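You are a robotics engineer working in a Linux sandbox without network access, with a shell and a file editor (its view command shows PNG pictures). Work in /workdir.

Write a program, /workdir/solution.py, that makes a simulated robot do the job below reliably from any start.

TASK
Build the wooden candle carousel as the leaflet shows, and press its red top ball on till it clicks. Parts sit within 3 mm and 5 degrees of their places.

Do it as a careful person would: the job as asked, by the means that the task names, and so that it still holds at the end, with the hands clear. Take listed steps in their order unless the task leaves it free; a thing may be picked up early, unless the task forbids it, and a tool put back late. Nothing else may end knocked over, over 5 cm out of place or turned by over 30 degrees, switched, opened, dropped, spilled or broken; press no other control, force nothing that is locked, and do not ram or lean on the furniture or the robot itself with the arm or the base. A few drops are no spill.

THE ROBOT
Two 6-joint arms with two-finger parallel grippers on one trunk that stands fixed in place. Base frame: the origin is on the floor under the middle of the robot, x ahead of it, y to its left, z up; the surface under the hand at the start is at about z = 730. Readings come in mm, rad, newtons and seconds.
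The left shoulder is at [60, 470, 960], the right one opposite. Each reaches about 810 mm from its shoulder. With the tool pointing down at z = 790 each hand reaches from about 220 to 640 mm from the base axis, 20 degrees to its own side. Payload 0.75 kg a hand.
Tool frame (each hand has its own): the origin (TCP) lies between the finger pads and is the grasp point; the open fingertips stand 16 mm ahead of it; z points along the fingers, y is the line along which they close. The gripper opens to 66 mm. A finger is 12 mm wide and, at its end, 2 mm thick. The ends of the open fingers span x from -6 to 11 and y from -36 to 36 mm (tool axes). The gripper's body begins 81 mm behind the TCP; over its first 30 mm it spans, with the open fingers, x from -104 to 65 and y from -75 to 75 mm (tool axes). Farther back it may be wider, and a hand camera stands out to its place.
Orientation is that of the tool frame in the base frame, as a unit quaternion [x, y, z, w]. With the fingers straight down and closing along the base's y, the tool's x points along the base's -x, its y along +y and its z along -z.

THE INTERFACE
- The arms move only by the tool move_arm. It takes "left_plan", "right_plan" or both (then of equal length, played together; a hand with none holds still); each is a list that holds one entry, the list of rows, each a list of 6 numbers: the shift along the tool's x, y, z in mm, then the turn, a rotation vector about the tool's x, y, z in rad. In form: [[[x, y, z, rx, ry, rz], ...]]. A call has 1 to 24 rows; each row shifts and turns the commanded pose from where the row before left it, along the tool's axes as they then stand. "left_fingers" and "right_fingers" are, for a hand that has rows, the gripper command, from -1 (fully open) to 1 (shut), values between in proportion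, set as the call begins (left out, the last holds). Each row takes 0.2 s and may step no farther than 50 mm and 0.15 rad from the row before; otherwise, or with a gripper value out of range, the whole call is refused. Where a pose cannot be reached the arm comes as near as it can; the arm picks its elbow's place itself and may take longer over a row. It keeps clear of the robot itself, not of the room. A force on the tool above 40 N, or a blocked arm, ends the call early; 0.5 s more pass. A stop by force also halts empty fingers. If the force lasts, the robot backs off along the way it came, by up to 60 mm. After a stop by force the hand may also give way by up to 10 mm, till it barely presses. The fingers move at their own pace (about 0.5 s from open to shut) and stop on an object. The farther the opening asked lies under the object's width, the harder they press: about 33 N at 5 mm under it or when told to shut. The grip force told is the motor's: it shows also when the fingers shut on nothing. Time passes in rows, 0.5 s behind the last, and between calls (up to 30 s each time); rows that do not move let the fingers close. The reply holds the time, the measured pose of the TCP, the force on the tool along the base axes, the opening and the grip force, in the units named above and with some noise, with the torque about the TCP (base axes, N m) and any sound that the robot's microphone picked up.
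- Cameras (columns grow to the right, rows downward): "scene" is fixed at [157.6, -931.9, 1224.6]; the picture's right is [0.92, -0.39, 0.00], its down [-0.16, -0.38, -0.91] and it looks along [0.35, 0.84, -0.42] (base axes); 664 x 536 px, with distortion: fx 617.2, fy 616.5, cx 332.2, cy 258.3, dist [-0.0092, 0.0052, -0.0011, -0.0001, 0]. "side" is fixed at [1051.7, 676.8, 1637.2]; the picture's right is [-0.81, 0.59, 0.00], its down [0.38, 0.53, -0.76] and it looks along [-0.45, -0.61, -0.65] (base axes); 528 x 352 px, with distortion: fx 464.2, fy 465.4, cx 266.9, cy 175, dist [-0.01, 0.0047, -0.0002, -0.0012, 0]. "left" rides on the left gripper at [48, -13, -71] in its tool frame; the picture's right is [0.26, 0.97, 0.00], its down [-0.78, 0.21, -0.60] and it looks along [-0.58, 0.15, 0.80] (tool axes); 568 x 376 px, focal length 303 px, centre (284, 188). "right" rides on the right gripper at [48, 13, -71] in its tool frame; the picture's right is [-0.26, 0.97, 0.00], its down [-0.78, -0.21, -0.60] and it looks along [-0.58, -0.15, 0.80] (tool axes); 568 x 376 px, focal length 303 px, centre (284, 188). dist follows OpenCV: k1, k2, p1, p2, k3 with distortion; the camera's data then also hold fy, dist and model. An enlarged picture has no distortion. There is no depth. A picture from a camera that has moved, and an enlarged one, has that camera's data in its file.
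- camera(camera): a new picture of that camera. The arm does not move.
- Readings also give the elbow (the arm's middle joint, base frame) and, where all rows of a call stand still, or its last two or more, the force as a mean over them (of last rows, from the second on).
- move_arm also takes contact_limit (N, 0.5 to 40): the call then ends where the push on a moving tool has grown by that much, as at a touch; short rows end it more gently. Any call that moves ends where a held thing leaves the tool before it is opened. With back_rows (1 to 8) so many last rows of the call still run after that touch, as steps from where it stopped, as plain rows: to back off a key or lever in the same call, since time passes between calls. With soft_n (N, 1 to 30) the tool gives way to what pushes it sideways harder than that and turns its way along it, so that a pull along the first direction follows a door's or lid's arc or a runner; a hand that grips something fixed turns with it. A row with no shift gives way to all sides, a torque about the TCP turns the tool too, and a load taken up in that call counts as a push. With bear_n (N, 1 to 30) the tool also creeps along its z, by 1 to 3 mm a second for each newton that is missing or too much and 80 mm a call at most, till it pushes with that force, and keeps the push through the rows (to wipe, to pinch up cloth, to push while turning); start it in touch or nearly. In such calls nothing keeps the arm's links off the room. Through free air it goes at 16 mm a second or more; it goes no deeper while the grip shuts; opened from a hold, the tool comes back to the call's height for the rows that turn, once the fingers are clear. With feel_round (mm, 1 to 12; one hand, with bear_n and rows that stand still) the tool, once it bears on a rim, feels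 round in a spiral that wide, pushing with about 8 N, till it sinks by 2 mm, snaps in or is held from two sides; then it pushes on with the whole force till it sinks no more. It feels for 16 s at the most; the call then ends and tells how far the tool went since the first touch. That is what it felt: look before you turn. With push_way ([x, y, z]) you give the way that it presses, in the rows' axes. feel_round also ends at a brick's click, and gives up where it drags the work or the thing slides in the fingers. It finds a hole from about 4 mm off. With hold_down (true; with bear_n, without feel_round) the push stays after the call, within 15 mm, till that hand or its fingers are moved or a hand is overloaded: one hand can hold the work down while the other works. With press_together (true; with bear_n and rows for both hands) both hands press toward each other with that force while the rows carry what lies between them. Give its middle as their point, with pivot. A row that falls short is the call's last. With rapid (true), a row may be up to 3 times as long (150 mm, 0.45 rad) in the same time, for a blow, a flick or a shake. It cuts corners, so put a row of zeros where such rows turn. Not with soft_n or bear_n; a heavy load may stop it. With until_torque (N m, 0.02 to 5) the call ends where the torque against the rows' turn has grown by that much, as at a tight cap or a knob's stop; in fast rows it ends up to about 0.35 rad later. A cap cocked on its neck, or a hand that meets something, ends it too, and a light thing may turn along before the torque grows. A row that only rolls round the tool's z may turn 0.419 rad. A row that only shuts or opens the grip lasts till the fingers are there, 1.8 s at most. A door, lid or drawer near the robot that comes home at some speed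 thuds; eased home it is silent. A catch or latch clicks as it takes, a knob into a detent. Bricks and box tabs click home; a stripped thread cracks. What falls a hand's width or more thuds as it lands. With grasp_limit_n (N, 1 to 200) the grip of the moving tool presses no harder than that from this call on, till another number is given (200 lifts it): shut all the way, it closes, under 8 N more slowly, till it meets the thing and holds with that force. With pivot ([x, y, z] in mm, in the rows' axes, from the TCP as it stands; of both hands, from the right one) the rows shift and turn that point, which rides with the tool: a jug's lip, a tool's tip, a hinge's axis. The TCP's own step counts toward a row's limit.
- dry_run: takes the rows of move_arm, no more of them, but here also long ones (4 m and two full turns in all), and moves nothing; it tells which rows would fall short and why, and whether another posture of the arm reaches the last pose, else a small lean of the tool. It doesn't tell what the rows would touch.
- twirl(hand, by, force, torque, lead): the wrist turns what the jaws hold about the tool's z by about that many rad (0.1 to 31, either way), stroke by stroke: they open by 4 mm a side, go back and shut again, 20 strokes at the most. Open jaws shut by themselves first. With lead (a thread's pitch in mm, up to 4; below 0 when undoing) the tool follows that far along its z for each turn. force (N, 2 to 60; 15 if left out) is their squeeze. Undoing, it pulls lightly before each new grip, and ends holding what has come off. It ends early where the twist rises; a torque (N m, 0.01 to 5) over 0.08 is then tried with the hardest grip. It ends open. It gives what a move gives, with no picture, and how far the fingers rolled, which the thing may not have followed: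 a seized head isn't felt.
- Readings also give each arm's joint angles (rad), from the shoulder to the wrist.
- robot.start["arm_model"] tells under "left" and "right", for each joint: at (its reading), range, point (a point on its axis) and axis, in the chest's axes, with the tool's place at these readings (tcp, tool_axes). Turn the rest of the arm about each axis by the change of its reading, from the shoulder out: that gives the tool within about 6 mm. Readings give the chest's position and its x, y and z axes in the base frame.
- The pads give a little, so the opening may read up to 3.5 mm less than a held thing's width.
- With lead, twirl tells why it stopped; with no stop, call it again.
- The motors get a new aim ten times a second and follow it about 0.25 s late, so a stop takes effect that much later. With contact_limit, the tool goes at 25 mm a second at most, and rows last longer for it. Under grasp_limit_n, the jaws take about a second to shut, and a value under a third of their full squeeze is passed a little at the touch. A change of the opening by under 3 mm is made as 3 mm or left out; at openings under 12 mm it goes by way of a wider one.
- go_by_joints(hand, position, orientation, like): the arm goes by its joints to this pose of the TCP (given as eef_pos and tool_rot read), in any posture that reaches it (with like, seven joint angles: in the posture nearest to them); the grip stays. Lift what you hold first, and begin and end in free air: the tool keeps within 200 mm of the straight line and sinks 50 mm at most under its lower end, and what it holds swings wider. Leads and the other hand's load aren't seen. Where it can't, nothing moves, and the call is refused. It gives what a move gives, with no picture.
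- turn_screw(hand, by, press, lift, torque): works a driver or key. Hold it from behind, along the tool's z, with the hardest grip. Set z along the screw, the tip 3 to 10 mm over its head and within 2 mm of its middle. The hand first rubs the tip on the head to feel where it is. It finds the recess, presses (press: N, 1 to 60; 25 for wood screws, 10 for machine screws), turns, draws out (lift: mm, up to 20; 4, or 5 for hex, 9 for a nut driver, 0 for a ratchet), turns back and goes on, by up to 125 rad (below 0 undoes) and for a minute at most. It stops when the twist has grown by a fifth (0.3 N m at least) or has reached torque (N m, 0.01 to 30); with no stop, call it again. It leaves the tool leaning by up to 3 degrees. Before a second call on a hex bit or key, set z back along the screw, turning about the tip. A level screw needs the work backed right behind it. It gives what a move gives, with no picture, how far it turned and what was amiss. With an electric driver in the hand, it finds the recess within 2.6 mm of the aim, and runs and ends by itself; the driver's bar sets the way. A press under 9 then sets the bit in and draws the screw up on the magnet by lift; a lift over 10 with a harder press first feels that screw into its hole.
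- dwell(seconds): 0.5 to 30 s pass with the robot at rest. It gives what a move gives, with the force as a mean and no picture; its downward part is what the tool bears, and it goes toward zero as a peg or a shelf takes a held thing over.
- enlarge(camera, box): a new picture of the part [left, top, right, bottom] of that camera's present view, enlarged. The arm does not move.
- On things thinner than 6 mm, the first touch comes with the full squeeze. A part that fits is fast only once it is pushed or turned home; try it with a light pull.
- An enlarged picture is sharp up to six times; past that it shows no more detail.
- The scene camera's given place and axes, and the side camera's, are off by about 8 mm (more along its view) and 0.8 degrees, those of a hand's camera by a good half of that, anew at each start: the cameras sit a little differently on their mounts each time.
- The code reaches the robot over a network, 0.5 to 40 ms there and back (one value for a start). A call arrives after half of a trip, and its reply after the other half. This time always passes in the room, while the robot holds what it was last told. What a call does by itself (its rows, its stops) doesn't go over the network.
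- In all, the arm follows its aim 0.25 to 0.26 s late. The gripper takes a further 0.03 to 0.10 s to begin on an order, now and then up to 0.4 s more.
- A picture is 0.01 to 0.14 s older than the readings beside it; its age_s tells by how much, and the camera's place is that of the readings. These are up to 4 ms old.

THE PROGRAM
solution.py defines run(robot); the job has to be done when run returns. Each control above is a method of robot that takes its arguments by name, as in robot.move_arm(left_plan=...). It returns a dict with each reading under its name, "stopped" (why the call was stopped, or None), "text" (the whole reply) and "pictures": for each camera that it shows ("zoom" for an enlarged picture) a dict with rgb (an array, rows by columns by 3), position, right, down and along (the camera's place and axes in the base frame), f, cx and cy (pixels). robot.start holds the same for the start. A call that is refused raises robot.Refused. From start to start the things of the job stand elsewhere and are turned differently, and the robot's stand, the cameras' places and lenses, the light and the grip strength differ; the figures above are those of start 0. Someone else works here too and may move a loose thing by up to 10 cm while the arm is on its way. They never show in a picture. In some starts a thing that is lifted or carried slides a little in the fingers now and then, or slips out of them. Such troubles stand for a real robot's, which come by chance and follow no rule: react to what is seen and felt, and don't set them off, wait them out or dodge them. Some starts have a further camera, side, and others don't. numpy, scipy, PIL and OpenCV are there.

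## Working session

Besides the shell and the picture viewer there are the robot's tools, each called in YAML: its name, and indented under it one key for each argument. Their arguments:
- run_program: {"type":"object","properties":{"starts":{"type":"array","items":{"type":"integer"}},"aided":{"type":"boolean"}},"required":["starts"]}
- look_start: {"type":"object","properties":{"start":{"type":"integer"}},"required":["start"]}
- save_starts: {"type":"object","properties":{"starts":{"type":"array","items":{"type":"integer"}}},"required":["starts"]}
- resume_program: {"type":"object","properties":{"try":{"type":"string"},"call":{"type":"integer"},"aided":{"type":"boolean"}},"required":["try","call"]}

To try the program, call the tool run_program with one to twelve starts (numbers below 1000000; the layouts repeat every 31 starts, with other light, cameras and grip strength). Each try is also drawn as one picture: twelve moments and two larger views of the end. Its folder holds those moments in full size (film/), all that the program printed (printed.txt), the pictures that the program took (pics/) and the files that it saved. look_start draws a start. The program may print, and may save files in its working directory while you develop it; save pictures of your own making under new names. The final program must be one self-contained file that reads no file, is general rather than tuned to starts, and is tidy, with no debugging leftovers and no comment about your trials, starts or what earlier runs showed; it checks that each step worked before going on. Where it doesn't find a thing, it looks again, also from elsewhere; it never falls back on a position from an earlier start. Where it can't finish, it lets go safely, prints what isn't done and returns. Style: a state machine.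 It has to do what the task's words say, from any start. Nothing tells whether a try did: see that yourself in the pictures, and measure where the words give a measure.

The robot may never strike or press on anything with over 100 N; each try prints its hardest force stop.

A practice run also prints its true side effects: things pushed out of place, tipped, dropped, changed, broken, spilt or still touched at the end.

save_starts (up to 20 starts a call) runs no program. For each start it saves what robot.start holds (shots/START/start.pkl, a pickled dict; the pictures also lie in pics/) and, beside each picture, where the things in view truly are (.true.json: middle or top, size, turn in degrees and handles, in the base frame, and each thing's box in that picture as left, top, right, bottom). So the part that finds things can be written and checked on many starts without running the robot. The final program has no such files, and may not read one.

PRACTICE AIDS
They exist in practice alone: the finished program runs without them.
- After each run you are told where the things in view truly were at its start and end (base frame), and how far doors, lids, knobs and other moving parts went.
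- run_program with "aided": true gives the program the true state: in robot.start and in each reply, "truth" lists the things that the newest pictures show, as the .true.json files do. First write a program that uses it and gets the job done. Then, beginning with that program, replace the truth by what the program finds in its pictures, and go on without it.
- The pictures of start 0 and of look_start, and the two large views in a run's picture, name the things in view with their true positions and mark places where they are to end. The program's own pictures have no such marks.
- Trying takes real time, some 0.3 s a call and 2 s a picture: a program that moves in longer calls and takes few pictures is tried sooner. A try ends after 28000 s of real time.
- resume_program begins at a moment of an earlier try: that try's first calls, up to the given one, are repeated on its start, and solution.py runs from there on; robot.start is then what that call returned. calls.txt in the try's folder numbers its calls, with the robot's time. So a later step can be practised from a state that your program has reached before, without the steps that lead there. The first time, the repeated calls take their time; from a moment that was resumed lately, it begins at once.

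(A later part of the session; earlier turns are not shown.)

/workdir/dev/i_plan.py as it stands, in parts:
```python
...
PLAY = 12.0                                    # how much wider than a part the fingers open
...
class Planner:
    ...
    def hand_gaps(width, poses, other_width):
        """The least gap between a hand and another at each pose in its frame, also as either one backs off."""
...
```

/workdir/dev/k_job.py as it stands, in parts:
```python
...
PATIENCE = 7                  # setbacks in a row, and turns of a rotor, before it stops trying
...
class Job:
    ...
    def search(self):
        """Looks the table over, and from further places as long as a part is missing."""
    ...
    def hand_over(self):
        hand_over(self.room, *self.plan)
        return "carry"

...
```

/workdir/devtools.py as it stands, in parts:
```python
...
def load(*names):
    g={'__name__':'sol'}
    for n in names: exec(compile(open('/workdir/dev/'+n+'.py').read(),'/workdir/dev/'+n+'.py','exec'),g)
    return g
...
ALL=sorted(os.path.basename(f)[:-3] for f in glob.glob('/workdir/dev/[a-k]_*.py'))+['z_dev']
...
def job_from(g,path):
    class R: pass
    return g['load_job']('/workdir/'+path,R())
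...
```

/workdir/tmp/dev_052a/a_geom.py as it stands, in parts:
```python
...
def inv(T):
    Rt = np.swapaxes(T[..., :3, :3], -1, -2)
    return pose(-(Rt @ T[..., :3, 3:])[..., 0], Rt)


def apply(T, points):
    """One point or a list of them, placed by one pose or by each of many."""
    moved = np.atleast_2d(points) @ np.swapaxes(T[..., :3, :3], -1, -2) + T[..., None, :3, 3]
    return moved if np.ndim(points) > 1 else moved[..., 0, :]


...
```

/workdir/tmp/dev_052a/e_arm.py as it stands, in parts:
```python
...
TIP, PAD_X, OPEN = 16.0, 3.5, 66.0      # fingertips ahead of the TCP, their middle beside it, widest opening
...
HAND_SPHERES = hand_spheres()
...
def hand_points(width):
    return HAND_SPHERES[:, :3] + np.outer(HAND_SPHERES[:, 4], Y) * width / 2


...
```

View /workdir/tmp/m.png

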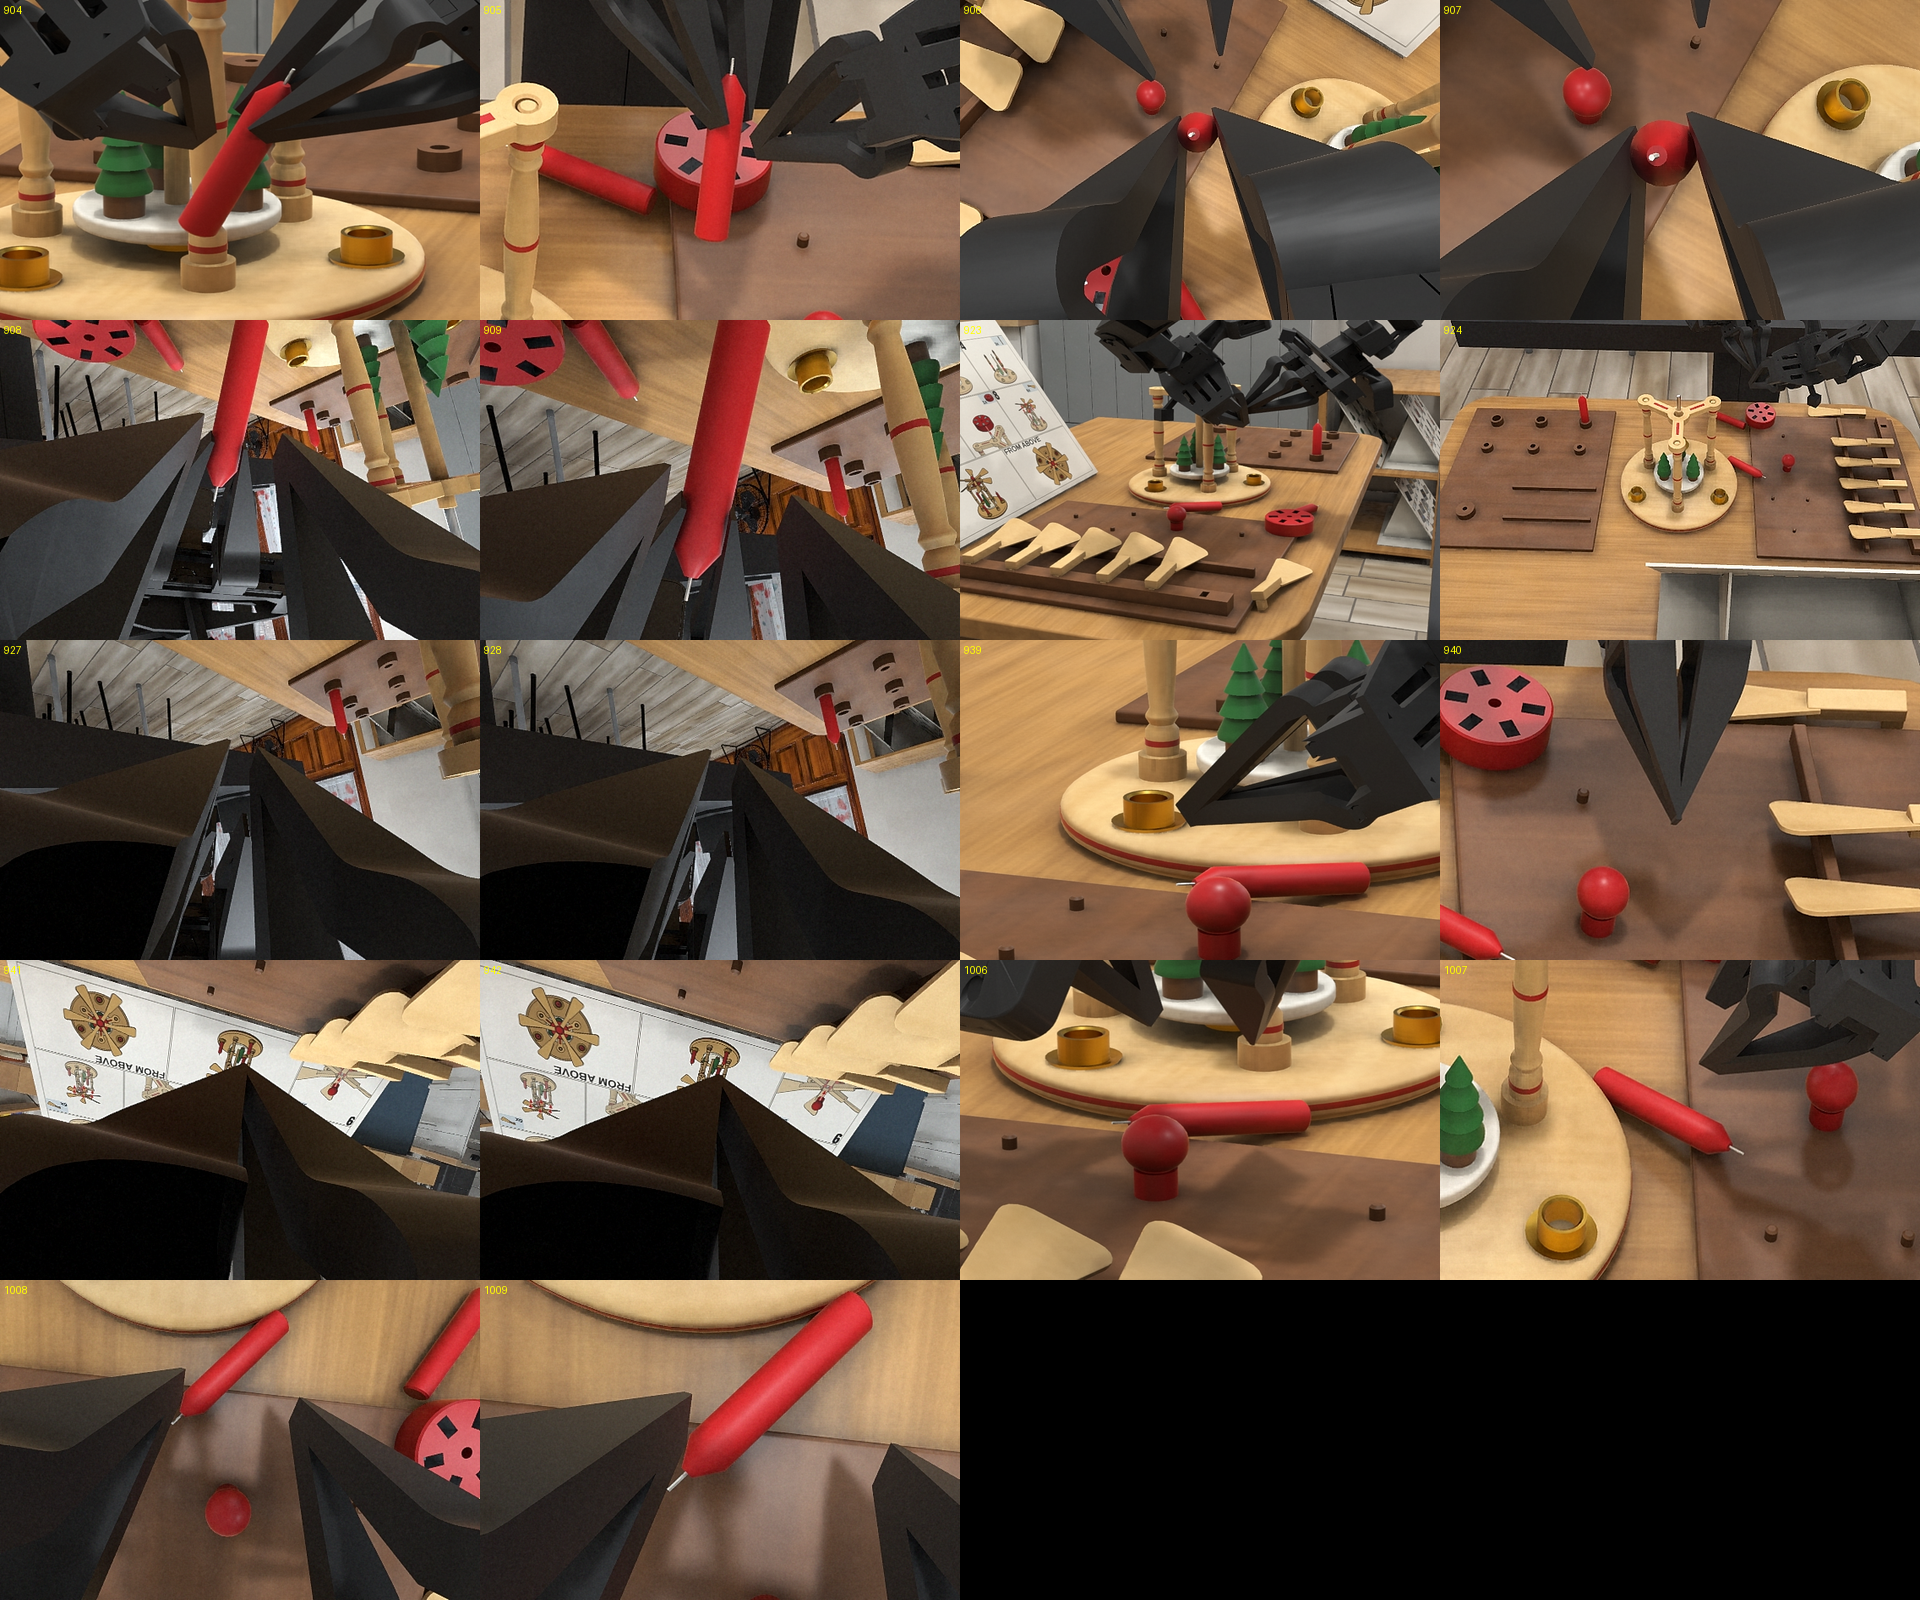

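```bash
cd /workdir
cat > tmp/p11.py <<'E'
import sys; sys.path.insert(0,'/workdir')
from devtools import *
g=load(*ALL); globals().update({k:g[k] for k in ('hand_points','HAND_SPHERES','cdist','apply','inv','Z','PLAY','OPEN','STAND_OFF')})
def gap(P,w0,w1,b0,b1):
    return (cdist(apply(P,hand_points(w1)-b1*Z),hand_points(w0)-b0*Z)-HAND_SPHERES[:,3]-HAND_SPHERES[:,3:4]).min()
for f in sorted(glob.glob('runs/0[345]*/ck*hand_over.pkl')):
    try: job=job_from(g,f)
    except Exception as e: print(f,e); continue
    hold,q,on=job.plan
    P=inv(hold.T)@on.T; w0,w1=hold.width,on.width
    old=g['Planner'].hand_gaps(w0+6,P[None],min(w1+PLAY,OPEN))[0]
    print(f[5:24],hold.part.name,'old %.1f'%old,'come %.1f'%min(gap(P,w0,on.opened,0,b) for b in (0,5,10,15,28,42)),
      'shut %.1f'%min(gap(P,w0,w,0,0) for w in np.linspace(w1,on.opened,7)),'open %.1f'%min(gap(P,w,w1,0,0) for w in np.linspace(w0,hold.opened,7)),
      'go %.1f'%min(gap(P,hold.opened,w1,b,0) for b in (0,5,10,15,28,42)), apply(hold.T,hold.pad).round(), apply(on.T,on.pad).round(),flush=True)
E
./py tmp/p11.py
```

```text
032_start2/ck0622_h candle old 5.2 come 7.4 shut 3.0 open 0.2 go 0.2 [ 0. -0. 56.] [ 0.  0. 32.]
032_start2/ck1337_h vane old 8.5 come 9.6 shut 8.1 open 8.1 go 9.7 [ 5. -0.  5.] [25.  0.  5.]
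032_start2/ck1417_h vane old 8.3 come 9.3 shut 7.9 open 7.9 go 9.6 [5. 0. 6.] [25.  0.  5.]
032_start2/ck1519_h vane old 9.0 come 10.0 shut 8.8 open 8.9 go 10.4 [ 5. -0.  4.] [25.  0.  5.]
032_start2/ck1602_h vane old 8.9 come 9.9 shut 8.7 open 8.7 go 10.3 [ 5. -0.  4.] [25.  0.  5.]
033_start31/ck0614_ candle old 4.6 come 4.3 shut 4.3 open 5.7 go 9.6 [ 1. -1. 32.] [ 0.  0. 57.]
033_start31/ck0943_ vane old 5.3 come 6.8 shut 4.6 open 4.6 go 6.9 [ 7. -0.  4.] [20.  0.  5.]
033_start31/ck1020_ vane old 6.0 come 7.6 shut 5.1 open 5.0 go 6.1 [ 5. -0.  9.] [20.  0.  5.]
033_start31/ck1110_ vane old 4.7 come 6.4 shut 4.0 open 4.0 go 6.2 [ 5. -0.  6.] [20.  0.  5.]
033_start31/ck1200_ vane old 6.1 come 7.5 shut 5.6 open 5.6 go 7.5 [ 6. -0.  5.] [20.  0.  5.]
033_start34/ck0298_ tree old 5.0 come 2.7 shut 2.6 open 3.4 go 6.6 [-0.  0. 24.] [ 0.  0. 34.]
034_start36/ck0590_ candle old 2.7 come 5.3 shut 0.4 open -3.4 go -3.4 [ 1. -1. 52.] [ 0.  0. 32.]
034_start36/ck0672_ candle old 5.0 come 7.1 shut 3.0 open -1.2 go -1.2 [-0.  0. 56.] [ 0.  0. 32.]
034_start50/ck0651_ candle old 3.2 come 2.2 shut 2.2 open 4.7 go 8.8 [ 0. -0. 33.] [ 0. -0. 57.]
034_start50/ck1018_ vane old 6.2 come 7.7 shut 5.6 open 5.6 go 7.7 [ 6. -0.  4.] [20.  0.  5.]
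034_start50/ck1089_ vane old 8.6 come 9.6 shut 8.0 open 8.0 go 9.0 [5. 0. 5.] [25.  0.  5.]
034_start50/ck1199_ vane old 6.3 come 7.8 shut 5.7 open 5.7 go 7.7 [5. 0. 5.] [20.  0.  5.]
034_start50/ck1290_ vane old 6.1 come 7.6 shut 5.6 open 5.6 go 7.4 [3. 0. 6.] [20.  0.  5.]
034_start50/ck1375_ vane old 6.0 come 7.5 shut 5.4 open 5.4 go 7.5 [ 6. -0.  5.] [20.  0.  5.]
037_start32/ck1136_ vane old 5.5 come 7.2 shut 4.9 open 4.9 go 6.6 [ 4. -0.  6.] [20.  0.  5.]
037_start32/ck1209_ vane old 6.7 come 8.1 shut 6.2 open 6.2 go 7.7 [ 3. -0.  7.] [20.  0.  5.]
037_start40/ck0657_ candle old 3.0 come 5.8 shut 1.1 open -2.7 go -2.7 [ 1. -0. 57.] [ 0. -0. 32.]
037_start40/ck1165_ vane old 5.6 come 7.2 shut 5.0 open 5.0 go 7.1 [ 4. -0.  5.] [20.  0.  5.]
037_start40/ck1237_ vane old 6.7 come 8.2 shut 6.2 open 6.2 go 7.7 [ 3. -0.  7.] [20.  0.  5.]
044_start1/ck1135_h vane old 5.9 come 7.5 shut 5.3 open 5.3 go 7.3 [ 6. -0.  6.] [20.  0.  5.]
044_start1/ck1220_h vane old 4.8 come 6.6 shut 4.1 open 4.1 go 6.3 [ 5. -0.  5.] [20.  0.  5.]
044_start35/ck0614_ candle old 4.7 come 7.2 shut 2.4 open 0.1 go 0.1 [ 0. -0. 55.] [ 0.  0. 32.]
044_start69/ck0655_ candle old 5.1 come 7.7 shut 2.9 open 0.8 go 0.8 [ 1. -1. 56.] [ 0.  0. 32.]
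044_start69/ck1382_ vane old 5.9 come 7.5 shut 5.3 open 5.3 go 7.4 [ 6. -0.  6.] [20.  0.  5.]
044_start69/ck1450_ ball old 10.3 come 9.1 shut 8.3 open 8.3 go 12.6 [1. 0. 4.] [-0.  0. 21.]
045_start35/ck1288_ vane old 3.7 come 1.0 shut -0.4 open -0.4 go 4.7 [20.  0.  6.] [20.  0.  5.]
045_start35/ck1410_ vane old 6.7 come 8.1 shut 5.2 open 4.4 go 4.6 [4. 0. 5.] [25.  0.  5.]
045_start35/ck1520_ vane old 3.7 come 1.2 shut -0.3 open -0.3 go 4.7 [21. -0.  5.] [20.  0.  5.]
047_start48/ck1648_ vane old 6.5 come 7.8 shut 6.3 open 6.3 go 7.2 [4. 0. 5.] [20.  0.  5.]
047_start62/ck0852_ candle old 5.3 come 4.7 shut 4.7 open 6.4 go 10.1 [-0. -0. 31.] [ 0.  0. 57.]
047_start62/ck1236_ vane old 4.6 come 6.3 shut 3.8 open 3.8 go 6.0 [ 5. -0.  5.] [20.  0.  5.]
047_start62/ck1326_ vane old 6.5 come 7.9 shut 6.0 open 6.0 go 7.9 [ 5. -0.  5.] [20.  0.  5.]
047_start62/ck1442_ vane old 4.6 come 6.4 shut 4.0 open 4.0 go 6.4 [ 5. -0.  4.] [20.  0.  5.]
047_start62/ck1552_ vane old 6.4 come 7.9 shut 5.9 open 5.9 go 7.9 [ 5. -0.  5.] [20.  0.  5.]
047_start62/ck1664_ vane old 4.6 come 6.4 shut 3.9 open 3.9 go 5.9 [ 6. -0.  6.] [20.  0.  5.]
047_start66/ck0700_ candle old 5.4 come 7.7 shut 3.2 open 0.3 go 0.3 [-0.  0. 57.] [ 0.  0. 32.]
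047_start66/ck1444_ vane old 6.5 come 8.0 shut 6.0 open 6.0 go 8.0 [5. 0. 5.] [20.  0.  5.]
047_start66/ck1538_ vane old 6.3 come 7.8 shut 5.8 open 5.8 go 7.8 [5. 0. 6.] [20.  0.  5.]
047_start66/ck1662_ ball old 5.6 come 5.0 shut 3.9 open 3.9 go 8.4 [-0.  0. 21.] [-0. -0. 21.]
049_start22/ck1142_ vane old 5.7 come 7.3 shut 5.1 open 5.1 go 7.3 [6. 0. 6.] [20.  0.  5.]
049_start22/ck1263_ vane old 6.9 come 8.3 shut 6.4 open 6.4 go 8.2 [2. 0. 6.] [20.  0.  5.]
049_start22/ck1373_ vane old 5.8 come 7.4 shut 5.2 open 5.2 go 7.0 [ 4. -0.  6.] [20.  0.  5.]
049_start22/ck1480_ vane old 6.9 come 8.3 shut 6.4 open 6.4 go 8.3 [ 5. -0.  4.] [20.  0.  5.]
049_start22/ck1604_ ball old 6.0 come 5.5 shut 4.5 open 4.5 go 9.1 [ 0.  0. 21.] [ 0.  0. 21.]
049_start23/ck0765_ candle old 5.5 come 8.0 shut 3.3 open 0.1 go 0.1 [ 0. -0. 57.] [-0.  0. 32.]
049_start23/ck1645_ vane old 4.6 come 6.4 shut 3.9 open 3.9 go 6.3 [ 5. -0.  5.] [20.  0.  5.]
049_start24/ck0341_ tree old 2.8 come 4.0 shut -0.0 open -1.4 go -1.4 [-1.  0. 33.] [ 0.  0. 34.]
049_start24/ck0825_ candle old 4.8 come 4.5 shut 4.5 open 5.9 go 9.7 [-0.  0. 32.] [ 0.  0. 57.]
049_start24/ck1129_ vane old 5.2 come 6.8 shut 4.6 open 4.6 go 6.8 [ 7. -0.  5.] [20.  0.  5.]
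049_start24/ck1223_ vane old 5.1 come 6.7 shut 4.5 open 4.5 go 6.8 [ 7. -0.  4.] [20.  0.  5.]
049_start24/ck1318_ vane old 7.0 come 8.5 shut 6.3 open 6.3 go 7.8 [ 3. -0.  6.] [20.  0.  5.]
049_start24/ck1423_ vane old 9.0 come 10.3 shut 8.7 open 8.7 go 10.0 [21.  0.  4.] [3. 0. 6.]
049_start24/ck1553_ vane old 5.4 come 7.0 shut 4.8 open 4.8 go 7.1 [ 4. -0.  4.] [20.  0.  5.]
049_start24/ck1673_ vane old 9.6 come 10.7 shut 9.2 open 9.2 go 10.7 [2. 0. 8.] [20.  0.  5.]
049_start25/ck0816_ candle old 4.7 come 7.3 shut 2.4 open -0.3 go -0.3 [-0.  0. 56.] [ 0.  0. 32.]
049_start25/ck1707_ ball old 6.6 come 5.1 shut 5.1 open 5.7 go 8.7 [0. 0. 5.] [ 0.  0. 21.]
049_start26/ck0777_ candle old 4.7 come 7.0 shut 2.5 open -1.3 go -1.3 [-0.  0. 56.] [ 0. -0. 32.]
049_start26/ck1520_ vane old 6.1 come 7.6 shut 5.5 open 5.5 go 7.6 [ 6. -0.  5.] [20.  0.  5.]
049_start26/ck1608_ vane old 4.6 come 6.3 shut 4.0 open 4.0 go 6.2 [ 5. -0.  5.] [20.  0.  5.]
049_start27/ck0830_ candle old 5.0 come 7.5 shut 2.4 open -1.2 go -1.2 [ 1. -0. 58.] [ 0.  0. 32.]
049_start27/ck1469_ vane old 5.6 come 7.2 shut 5.0 open 5.0 go 7.0 [4. 0. 5.] [20.  0.  5.]
049_start27/ck1574_ vane old 5.1 come 6.8 shut 4.5 open 4.5 go 6.9 [6. 0. 6.] [20.  0.  5.]
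049_start27/ck1682_ vane old 6.6 come 8.1 shut 6.1 open 6.1 go 8.1 [5. 0. 5.] [20.  0.  5.]
055_start1002/ck043 tree old 9.0 come 7.9 shut 4.8 open 4.8 go 9.2 [ 3. -1. 21.] [ 0.  0. 34.]
```

```bash
cd /workdir && cat dev/g_room.py | sed -n 1,330p
```

```text
# ---------------------------------------------------------------- the room

FINGERS = {side: finger_shape(side) for side in (-1, 1)}
FURNITURE = {"stand tray": (-20, -252, 0), "rack tray": (-20, 252, 0), "leaflet": (172, 191, 0)}   # beside the base
TRAYS = ("stand tray", "rack tray")
SIGHT = unit([0, -0.27, 1])          # the direction in a hand's camera that the fingers leave free
MOUNT_SPREAD = np.array([4, 4, 7])   # of a hand's camera about its given place, in its own axes
FLAT = np.array([1, 1, 1e-3])        # spreads of a thing that stands on the table: shifts, and turns
UPRIGHT = np.array([1e-4, 1e-4, 1])
WAYS = [(12, 0.1, 44.0), (6, 0.1, 36.0), (5, 0.01, 18.0)]     # to travel: margin, widening and pace
ROTORS = {"turntable": 120 * DEG, "hub": 60 * DEG}      # what spins, and the turn that repeats it


class Room:
    """What is known of the things and the cameras, and the looking that keeps it up to date."""

    def __init__(self, robot):
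        self.robot, self.sounds = robot, []
        self.arms = [Arm(robot, hand, self.sounds) for hand in HANDS]
        self.lenses = robot.start["pictures"]
        self.fixed, self.base, self.furniture, self.parts = [], None, {}, []

    @property
    def clicked(self):
        """Whether the ball was heard to click on, and not to pop off since."""
        return bool(self.sounds) and self.sounds[-1] != "pop"

    def other(self, arm):
        return self.arms[1 - self.arms.index(arm)]

    def bodies(self):
        """Everything known, with what is held placed by its hand."""
        for arm in self.arms:
            if arm.held is not None:
                arm.held.T = arm.tool @ arm.grip
        return [self.base, *self.furniture.values(), *self.parts]

    def built(self, kind):
        """The built-in things of a kind."""
        return [self.base] if kind == "base" else [part for part in self.parts if part.name == kind and part.place]

    def riders(self, host):
        """The built-in parts that move with a thing."""
        direct = [part for part in self.parts if part.place and part.place.host == host.name]
        return direct + [rider for part in direct for rider in self.riders(part)]

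    def fast_on(self, host):
        """The built-in parts that cannot turn apart from a thing."""
        return [part for part in self.parts if part.place and part.place.host == host.name and part.name not in ROTORS]

    def lying_on(self, tray):
        """The loose parts on a tray."""
        return [part for part in self.parts if not part.place and all(part is not arm.held for arm in self.arms)
                and np.all(abs(apply(inv(tray.T), part.middle))[:2] < [150, 130])]

    def spin(self, rotor, angle):
        """Notes that a rotor has turned."""
        Prior(rotor, 0, 0, riders=self.riders(rotor)).put(nudged(rotor.T, np.r_[0, 0, 0, angle * Z], rotor.p))

    def askew(self, rotor):
        """How far a rotor is turned from how the leaflet shows it."""
        return wrap(heading(inv(self.base.T) @ rotor.T) - ROTORS[rotor.name] / 2, ROTORS[rotor.name])

    def seat(self, place):
        """The pose of a part in this place."""
        return self.built(place.host)[0].T @ place.T

    def upright_seat(self, place, height=0.0):
        """The pose of a part at a height over its place, upright even while what bears it rocks."""
        seat = self.seat(place) @ pose(height * Z)
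        return pose(seat[:3, 3], swing(seat[:3, 2], Z) @ seat[:3, :3])

    def seated(self, part):
        """The pose of a built-in part if it sat true in its place, turned as it is."""
        seat = self.seat(part.place)
        return seat @ spin(heading(inv(seat) @ part.T))

    def leeway(self, rotor, rocking, turning, without=None):
        """How far a rotor may have stirred on its seat, with what sits fast on it. The frame holds the turntable upright."""
        steadied = rotor.name == "turntable" and self.built("frame")
        rocking = 0.003 if steadied else rocking
        prior = Prior(rotor, 0.5 + 10 * rocking, [rocking, rocking, turning], rotor.p, riders=[p for p in self.fast_on(rotor) if p is not without])
        prior.T = self.seated(rotor) if steadied else pose(self.seat(rotor.place)[:3, 3], rotor.T[:3, :3])
        return prior

    def sits(self, part, place):
        """Whether a part sits in a place. A vane droops in its slot, and the hub rocks under the vanes."""
        local = inv(self.seat(place)) @ part.T
        lean = {"vane": 7.5, "hub": 5.5}.get(part.name, 4.0) * DEG
        return np.linalg.norm(local[:3, 3]) < 2.6 and angle_between(local[:3, 2], Z) < lean

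    def take_stock(self):
        """Tells anew, from their poses, which parts sit in their places."""
        for part in self.parts:
            part.place = None
        for place in PLACES:
            for part in self.parts:
                if part.name == place.kind and self.built(place.host) and self.sits(part, place):
                    part.place = place
                    break

    def open_places(self):
        return [place for place in PLACES if all(part.place is not place for part in self.parts)]

    def racked(self, part):
        """Whether a part is a vane that stands in its rack."""
        tray, holders = HOLDERS["vane"]
        apart = np.linalg.norm((self.furniture[tray].T @ np.array(holders))[:, :3, 3] - part.p, axis=1)
        return part.name == "vane" and part.up[2] > 0.98 and apart.min() < 5

    def floor(self, points, margin=0.0):
        """The height of the table or the tray under each point."""
        height = np.full(len(points), TABLE)
        for name in TRAYS:
            local = abs(apply(inv(self.furniture[name].T), points))
            height[np.maximum(local[:, 0] - 150, local[:, 1] - 130) < margin + 1] += TRAY_TOP
        height[np.linalg.norm((points - self.base.p)[:, :2], axis=1) < 90] += BASE_TOP
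        return height

    def travel(self, arm, goal, width=None, alone=False, ways=WAYS):
        """Takes an arm to a posture by the widest way that is free. If it is to be alone there, the other arm makes room."""
        other, opening = self.other(arm), max(arm.width, width or 0)
        if not np.all(np.isfinite(goal)):
            raise Blocked(f"the {arm.hand} arm cannot reach there")
        if alone and (cdist(arm.points(goal, OPEN), other.points(other.q, OPEN)) - RADII - RADII[:, None]).min() < 45:
            self.travel(other, REST)
        arm.touch_up = np.eye(4)
        for margin, widening, pace in ways:
            path = Space(self, arm).route(goal, opening, margin, widening)
            if path is not None:
                note("narrow way", margin) if margin < 12 else 0  #dev
                return arm.follow(path, min(pace, 32.0) if arm.hold else pace, **({} if width is None else arm.opening(width)))
            if alone and abs(other.q - REST).max() > 0.1:
                self.travel(other, REST)
        raise Blocked(f"no free way for the {arm.hand} arm")

    def come_clear(self, arm):
        """Frees a hand that has stopped close to something: an empty one opens and backs off, a full one rises."""
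        if arm.hold is None and Space(self, arm).clearance(arm.q, arm.width) < 4:
            arm.fingers(min(arm.width + 12, OPEN), 3)
            arm.withdraw(arm.tool @ pose(-30 * Z), 8.0)
        for _ in range(3):
            if arm.hold and Space(self, arm).clearance(arm.q, arm.width, apply(arm.grip, arm.held.shape.skin)) < 3:
                arm.withdraw(shifted(arm.tool, 20 * Z), 5.0)

    def keep_still(self):
        """Reads the arms anew till they have come to rest, which may be some time after a move."""
        for _ in range(5):
            before, reply = [arm.tool[:3, 3] for arm in self.arms], self.robot.dwell(seconds=0.5)
            for arm in self.arms:
                arm.read(reply)
            note("   crept", _, max(np.linalg.norm(arm.tool[:3, 3] - at) for arm, at in zip(self.arms, before)))  #dev
            if all(np.linalg.norm(arm.tool[:3, 3] - at) < 0.8 for arm, at in zip(self.arms, before)):
                break

    # ---- pictures

    def shoot(self, camera, middle=None, radius=None):
        """A view from a camera: all that it sees, or enlarged round a point."""
        lens = self.lenses[camera.name]
        at = half = np.array(lens["rgb"].shape[1::-1]) / 2
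        if middle is not None:
            local = apply(inv(camera.T), middle)
            whole, half = 2 * half, half * np.clip(lens["f"] * radius / local[2] / half[1], 1 / 6, 1)
            at = np.clip([lens["cx"], lens["cy"]] + lens["f"] * local[:2] / local[2], half, whole - half)
        box = np.r_[at - half, at + half].round().astype(int).tolist()
        picture = self.robot.enlarge(camera=camera.name, box=box)["pictures"]["zoom"]
        return View(picture, camera, np.vstack([arm.spheres() for arm in self.arms]))

    def framed(self, camera, point):
        lens, local = self.lenses[camera.name], apply(inv(camera.T), point)
        return np.all(abs(lens["f"] * local[:2]) < np.multiply([lens["cx"], lens["cy"]], local[2]))

    def in_sight(self, eye, points, spheres, bodies):
        """The share of the points that no sphere and no body hides from an eye."""
        rays, to = points - eye, spheres[:, :3] - eye
        along = np.clip(rays @ to.T / np.sum(rays ** 2, 1)[:, None], 0, 1)
        apart = np.linalg.norm(along[..., None] * rays[:, None] - to, axis=2) - spheres[:, 3]
        hidden = (apart[:, np.linalg.norm(to, axis=1) > 25] < 1).any(1)
        for body in bodies:
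            back = inv(body.T)
            hidden |= body.shape.hides(apply(back, eye), apply(back, points), 1.0)
        return 1 - hidden.mean()

    def fixed_views(self, middle, radius, points, without=()):
        """Enlarged views, and priors, from those fixed cameras that can see enough of the points."""
        spheres = np.vstack([arm.spheres() for arm in self.arms])
        bodies = [b for b in self.bodies() if b not in without]
        views, priors = [], []
        for fixed in self.fixed:
            if self.framed(fixed, middle) and self.in_sight(fixed.p, points, spheres, bodies) > 0.4:
                camera = Body(fixed.name, None, fixed.T)
                views.append(self.shoot(camera, middle, radius))
                priors.append(Prior(camera, 0.4, 0.002, self.base.p))
        return views, priors

    def viewpoints(self, arm, target, distances, elevations):
        """Postures in which the arm's camera looks at a target; with the eye's place and the strain of each."""
        distance, elevation, azimuth, roll = grid(distances, np.multiply(elevations, DEG), np.arange(24) * 15 * DEG, np.arange(8) * 45 * DEG)
        eyes = target + polar(distance * np.cos(elevation), azimuth, distance * np.sin(elevation))
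        R = axis_turn(2, azimuth) @ axis_turn(1, -np.pi / 2 - elevation) @ axis_turn(2, roll) @ swing(SIGHT, Z)
        q = arm.solve(pose(eyes, R) @ inv(arm.mount))
        strain = arm.strain(q)
        keep = np.isfinite(strain)
        return q[keep], eyes[keep], strain[keep]

    # ---- getting to know the room

    def find_mount(self, arm):
        """Finds where a hand's camera sits, from the outlines of the fingers. Tells whether each of them bears that out."""
        camera, sights, fits = Body(arm.hand, None, arm.mount), [], []
        for width in (OPEN, 24, OPEN):
            if abs(arm.width - width) > 2:
                arm.fingers(width, 3)
            sights.append(([View(self.robot.camera(camera=arm.hand)["pictures"][arm.hand], camera)],
                           [Body("finger", shape, pose(side * arm.width / 2 * Y)) for side, shape in FINGERS.items()]))
        for scale, (views, fingers) in product((1.5, 2.5, 1, 4), sights):
            camera.T = arm.mount
            prior = Prior(camera, MOUNT_SPREAD, 0.008, axes=arm.mount[:3, :3])
            hunt(views, fingers, Prior(camera, scale * MOUNT_SPREAD, 0.008, axes=arm.mount[:3, :3]), fingers, 4000)
            for views, fingers in sights:
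                refine(views, fingers, [prior], fingers, (10, 6, 3))
                prior = Prior(camera, 0, 0)
                prior.root = np.linalg.cholesky(camera.spread * 2)
            fits.append((min(agreement(views, [finger], fingers)[0] for views, fingers in sights for finger in fingers), camera.T))
            if fits[-1][0] > SURE:
                break
        share, mount = max(fits, key=first)
        note("mount", share, len(fits), (inv(arm.mount) @ mount)[:3, 3].round(1))  #dev
        if share > FOUND:
            arm.mount = mount
        return share > FOUND

    def find_base(self, camera):
        """Finds the base, the trays and the leaflet with a fixed camera, and tells how well they agree."""
        guess = np.array([480, -70, TABLE])
        self.base = Body("base", SHAPES["base"], pose(guess))
        self.furniture = {name: Body(name, SHAPES[name], pose(guess + at)) for name, at in FURNITURE.items()}
        bodies, given = self.bodies(), camera.T.copy()
        wide = self.shoot(camera)
        hunt([wide], bodies, Prior(camera, [70, 90, 4], [0.005, 0.005, 0.04], guess), draws=8000)
        hunt([wide], [self.base], Prior(camera, [10, 10, 2], [0.003, 0.003, 0.03], guess))
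        fit = self.place_camera(camera)
        step, about = step_between(camera.T, given, camera.p) * [1, 1, 0, 0, 0, 1], camera.p
        for body in [camera] + bodies:
            body.T = nudged(body.T, step, about)
        return fit

    def place_camera(self, camera):
        """Fits a fixed camera to the base, and tells how well it agrees."""
        close, bodies = self.shoot(camera, self.base.middle, 125), self.bodies()
        for shift, tilt in (([12, 12, 45], 0.016), ([2, 2, 25], 0.016)):
            prior = Prior(camera, shift, tilt, self.base.p, camera.T[:3, :3])
            hunt([close], [self.base], prior, bodies, 4000)
            refine([close], [self.base], [prior], bodies, (10, 5, 3))
        note("camera", camera.name, agreement([close], [self.base], bodies)[0])  #dev
        return agreement([close], [self.base], bodies)[0]

    def follow(self, body, riders, enough):
        """Finds the base or a tray again, with what it bears, if too few of their edges show where they were.

        Tells whether they are seen to have stayed."""
        views, bodies = [self.shoot(camera, body.middle, 260) for camera in self.fixed], self.bodies()
        group, before = [body, *riders], body.T
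        best = (agreement(views, group, bodies)[0] + 0.05, before)
        for angle in np.array([0, -25, 25, -50, 50]) * DEG:
            if best[0] < enough:
                Prior(body, 0, 0, riders=riders).put(before @ spin(angle))
                for shift, tilt in ((55, 0.12), (6, 0.05)):
                    prior = Prior(body, shift * FLAT, tilt * UPRIGHT, riders=riders)
                    hunt(views, group, prior, bodies, 4000)
                refine(views, group, [prior], bodies)
                share, length = agreement(views, group, bodies)
                best = max(best, (share * (share > FOUND and length > 300), body.T), key=first)
        Prior(body, 0, 0, riders=riders).put(best[1])
        note("follow", body.name, best[0], miss(body.T, before, body.p))  #dev
        return best[0] > FOUND and abs(apply(body.T, body.shape.skin) - apply(before, body.shape.skin)).max() < 2

    def follow_base(self):
        return self.follow(self.base, self.riders(self.base), SURE)

    def fixed_survey(self):
        """Views of the whole table from the fixed cameras."""
        return [self.shoot(camera, apply(self.base.T, [20, y, 40]), 210) for camera in self.fixed for y in (-260, 0, 260)]

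    def place_furniture(self, views):
        bodies = self.bodies()
        for body in self.furniture.values():
            hunt(views, [body], Prior(body, 9 * FLAT, 0.025 * UPRIGHT), bodies)
        self.adjust(views)

    def adjust(self, views):
        """Fits the cameras of the views, the furniture and the loose parts together."""
        bodies = self.bodies()
        priors = [Prior(camera, 3, 0.006, self.base.p) for camera in dict.fromkeys(view.camera for view in views)]
        priors += [Prior(body, 4, 0.015) if name == "leaflet" else Prior(body, 4 * FLAT, 0.015 * UPRIGHT)
                   for name, body in self.furniture.items()]
        refine(views, bodies, priors + [Prior(part, 1.5, 0.03) for part in self.parts], bodies, (6, 3, 3))

    def overlook(self, arm, target):
        """Takes a hand high over a place, in a new posture, and returns its views from there."""
        q, eyes, cost = self.viewpoints(arm, target, [300, 380], [50, 65, 80])
        cost += (eyes[:, 2] < 1020) * 10 + 0.1 * abs(q - arm.q).max(1)
        for earlier in arm.outlooks:
            cost += 1.5 * np.exp(-np.sum(((q - earlier) / [0.5, 1, 1, 0.7, 1, 1.5]) ** 2, 1))
        space = Space(self, arm)
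        for k in np.argsort(cost)[:200]:
            if arm.points(q[k], OPEN)[:, 2].min() > 945 and space.clearance(q[k], OPEN) > 15:
                self.travel(arm, q[k], OPEN)
                break
        self.keep_still()
        arm.outlooks.append(arm.q)
        prior, bodies = arm.camera(), self.bodies()
        views = [self.shoot(prior.body), self.shoot(prior.body, target, 140)]
        hunt(views[:1], bodies, prior, bodies, 4000)
        refine(views, bodies, [prior], bodies, (8, 5, 3, 3))
        if agreement(views[:1], bodies, bodies)[0] < 0.4:
            return []
        arm.sighted(prior)
        return views
```

```bash
cd /workdir && cat > tmp/w.py <<'E'
import glob,re
out={}
for f in sorted(glob.glob('runs/0[345]*/log.txt')):
    last=None;state=None;kind=None
    for l in open(f):
        if '=====' in l: state=l.split()[-1]
        m=re.search(r'plan (\w+)',l)
        if m: kind=m[1]
        m=re.search(r'width ([\d.]+) of ([\d.]+)',l)
        if m:
            d=float(m[1])-float(m[2])
            if state=='hand_over': out.setdefault(kind,[]).append((round(last,1),round(d,1)))
            last=d
for k,v in out.items(): print(k,v)
E
./py tmp/w.py; grep -n "open_places\|def \|place" dev/h_search.py | head -50; sed -n 95,169p dev/z_dev.py
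```

```text
candle [(-1.1, -1.1), (-1.4, -1.4), (-1.5, -1.5), (-1.5, -1.5), (-1.5, -1.5), (-1.5, -1.5), (-1.3, -1.3), (-1.4, -1.4), (-1.4, -1.4), (-1.4, -1.4), (-1.4, -1.4), (-1.4, -1.4), (-1.3, -1.3), (-1.3, -1.3), (-1.4, -1.4)]
vane [(-1.1, 0.7), (-1.1, 0.6), (-1.1, -0.5), (-1.1, -0.3), (-1.1, -1.1), (-1.3, -1.1), (-1.1, -1.1), (-1.1, -1.3), (-1.4, -1.4), (-1.4, -1.4), (-1.4, -1.4), (-1.4, -1.0), (-1.4, -1.4), (-1.5, -1.1), (-1.5, -1.5), (-1.4, -1.4), (-1.4, -1.4), (-1.3, -1.3), (-1.3, -1.3), (-1.2, -0.9), (-1.3, -9.4), (-1.3, -1.3), (-1.3, -9.4), (-1.3, -1.3), (-1.6, -1.6), (-1.2, -1.6), (-1.6, -1.6), (-1.2, -1.6), (-1.6, -1.6), (-1.4, -1.0), (-1.4, -1.1), (-1.3, -1.0), (-1.3, -1.3), (-1.3, -1.3), (-1.3, -1.3), (-1.2, -1.2), (-1.2, -1.5), (-1.5, -1.5), (-1.5, -1.5), (-0.6, -1.5), (-1.2, -1.2), (-1.5, -0.6), (-1.3, -1.3), (-1.3, -1.3), (-1.3, -1.3), (-1.0, -1.3), (-1.3, -1.0)]
tree [(-0.2, 1.0), (0.0, -0.3), (0.0, 0.6)]
ball [(-0.8, -1.5), (-1.5, -1.6), (-1.3, -1.0), (-1.2, -1.6)]
5:def stood(x, y, z, angle=0.0):
33:def lying(room, kind, point):
46:def right_way_up(views, part, others):
48:    if part.name == "vane" and not part.place:
57:    """Looks in a set of views for the parts whose places are not known."""
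59:    def __init__(self, room, views):
62:    def missing(self):
66:    def check(self, kind, T):
73:    def check_holders(self):
78:    def review(self):
92:            if part.place and not room.sits(part, part.place):
99:            if length > 150 and share < SURE and self.settle(part, views, near, 3, 0.1)[0] < (FOUND if part.place else SURE):
104:    def run(self, enough):
107:        for place in self.room.open_places():
108:            if self.room.built(place.host):
109:                self.check(place.kind, self.room.seat(place))
126:    def near(self, part):
129:    def spots(self, kind):
157:    def try_poses(self, kind, ways, about, shift, tilt):
174:    def best_views(self, part, near):
185:    def settle(part, views, near, shift, tilt):
            if o is job.room.lenses: return 'lenses'
            return back.get(id(o))
    with open(path, 'wb') as f: P(f, 1).dump(job)


def load_job(path, robot):
    table = _ids(); table['robot'] = robot
    table['lenses'] = _pk.load(open(_os.path.dirname(path) + '/lenses.pkl', 'rb'))
    class U(_pk.Unpickler):
        def persistent_load(self, k): return table[k]
    return U(open(path, 'rb')).load()


def before_look(room, arms, part, spot):
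    if DEV['out'] and DEV.get('job'):
        DEV['job'].look_args = arms, part, spot
        dump_job(DEV['job'], 'lk%04d.pkl' % DEV['calls'])


def checkpoint(job):
    DEV['job'] = job
    note('=====', job.state)
    dump_job(job, 'ck%04d_%s.pkl' % (DEV['calls'], job.state))
    cfg = DEV['cfg']
    built = sum(bool(p.place) for p in job.room.parts)
    DEV['states'] = DEV.get('states', 0) + 1
    if built >= cfg.get('until', 99) or DEV['states'] > cfg.get('states', 9999) or _os.path.exists('/workdir/STOP'):
        raise _Stop()


def _dropping(shares):
    real = Fitting.arrive
    def arrive(self):
        if shares.get(self.part.name):
            share, arm, room = shares[self.part.name].pop(0), self.arm, self.room
            room.travel(room.other(arm), REST)
            arm.touch_up = np.eye(4)
            path = Space(room, arm).route(arm.solve(self.tool(self.place.depth + HOVER)), arm.width, 6, 0.05)
            if path is not None:
                arm.follow(path[:max(int(len(path) * share), 1)], 32.0)
                note('EV DROP', self.part.name, (apply(arm.tool @ arm.grip, self.part.shape.middle) - room.base.p).round().tolist())
                arm.fingers(min(arm.width + 20, OPEN), 3); arm.fingers(0, 4)
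                raise Stopped('practice drop', arm)
        real(self)
    Fitting.arrive = arrive


class _Stop(Exception):
    pass


def run(robot):
    DEV['out'] = open('log.txt', 'w')
    cfg = DEV['cfg'] = _js.load(open('/workdir/cfg.json'))
    cfg.update(cfg.get('by', {}).get(_os.getcwd().split('start')[-1], {}))
    if cfg.get('drop'): _dropping(cfg['drop'])
    if cfg.get('askew'): FALLEN_PICKS[:] = [(c + 12 * (l < cfg['askew']), p, l, s) for c, p, l, s in FALLEN_PICKS]
    robot = _Counting(robot)
    if cfg.get('resume'):
        job = load_job('/workdir/' + cfg['resume'], robot)
        DEV['calls'] = int(_re.search(r'ck(\d+)', cfg['resume']).group(1))
        for a in job.room.arms: a.__dict__.setdefault('trail', np.array([a.q])); a.sounds = job.room.__dict__.setdefault('sounds', [])
        for k, v in dict(setback=None, setbacks=0, turns=0, best=0, spurned=[], handovers=0, inspected=False, surveyed=True).items(): job.__dict__.setdefault(k, v)
        if cfg.get('state'): job.state = cfg['state']
    else:
        job = Job(robot)
    _pk.dump(job.room.lenses, open('lenses.pkl', 'wb'))
    try:
        if cfg.get('script'): exec(open('/workdir/' + cfg['script']).read(), dict(globals(), job=job, room=job.room, robot=robot))
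        else: job.run()
    except _Stop: pass
    except Exception:
        import traceback; traceback.print_exc(file=DEV['out']); DEV['out'].flush(); print('crashed')
    for b in job.room.bodies() if job.room.base else []:
        if b.place or b is job.room.base: note('end', b.name, apply(inv(job.room.base.T), b.p).round(1).tolist() if b.place else b.p.round(1).tolist(), 'tilt %.1f' % (angle_between(b.up, Z) / DEG), 'head %.1f' % (heading(inv(job.room.base.T) @ b.T) / DEG))
```

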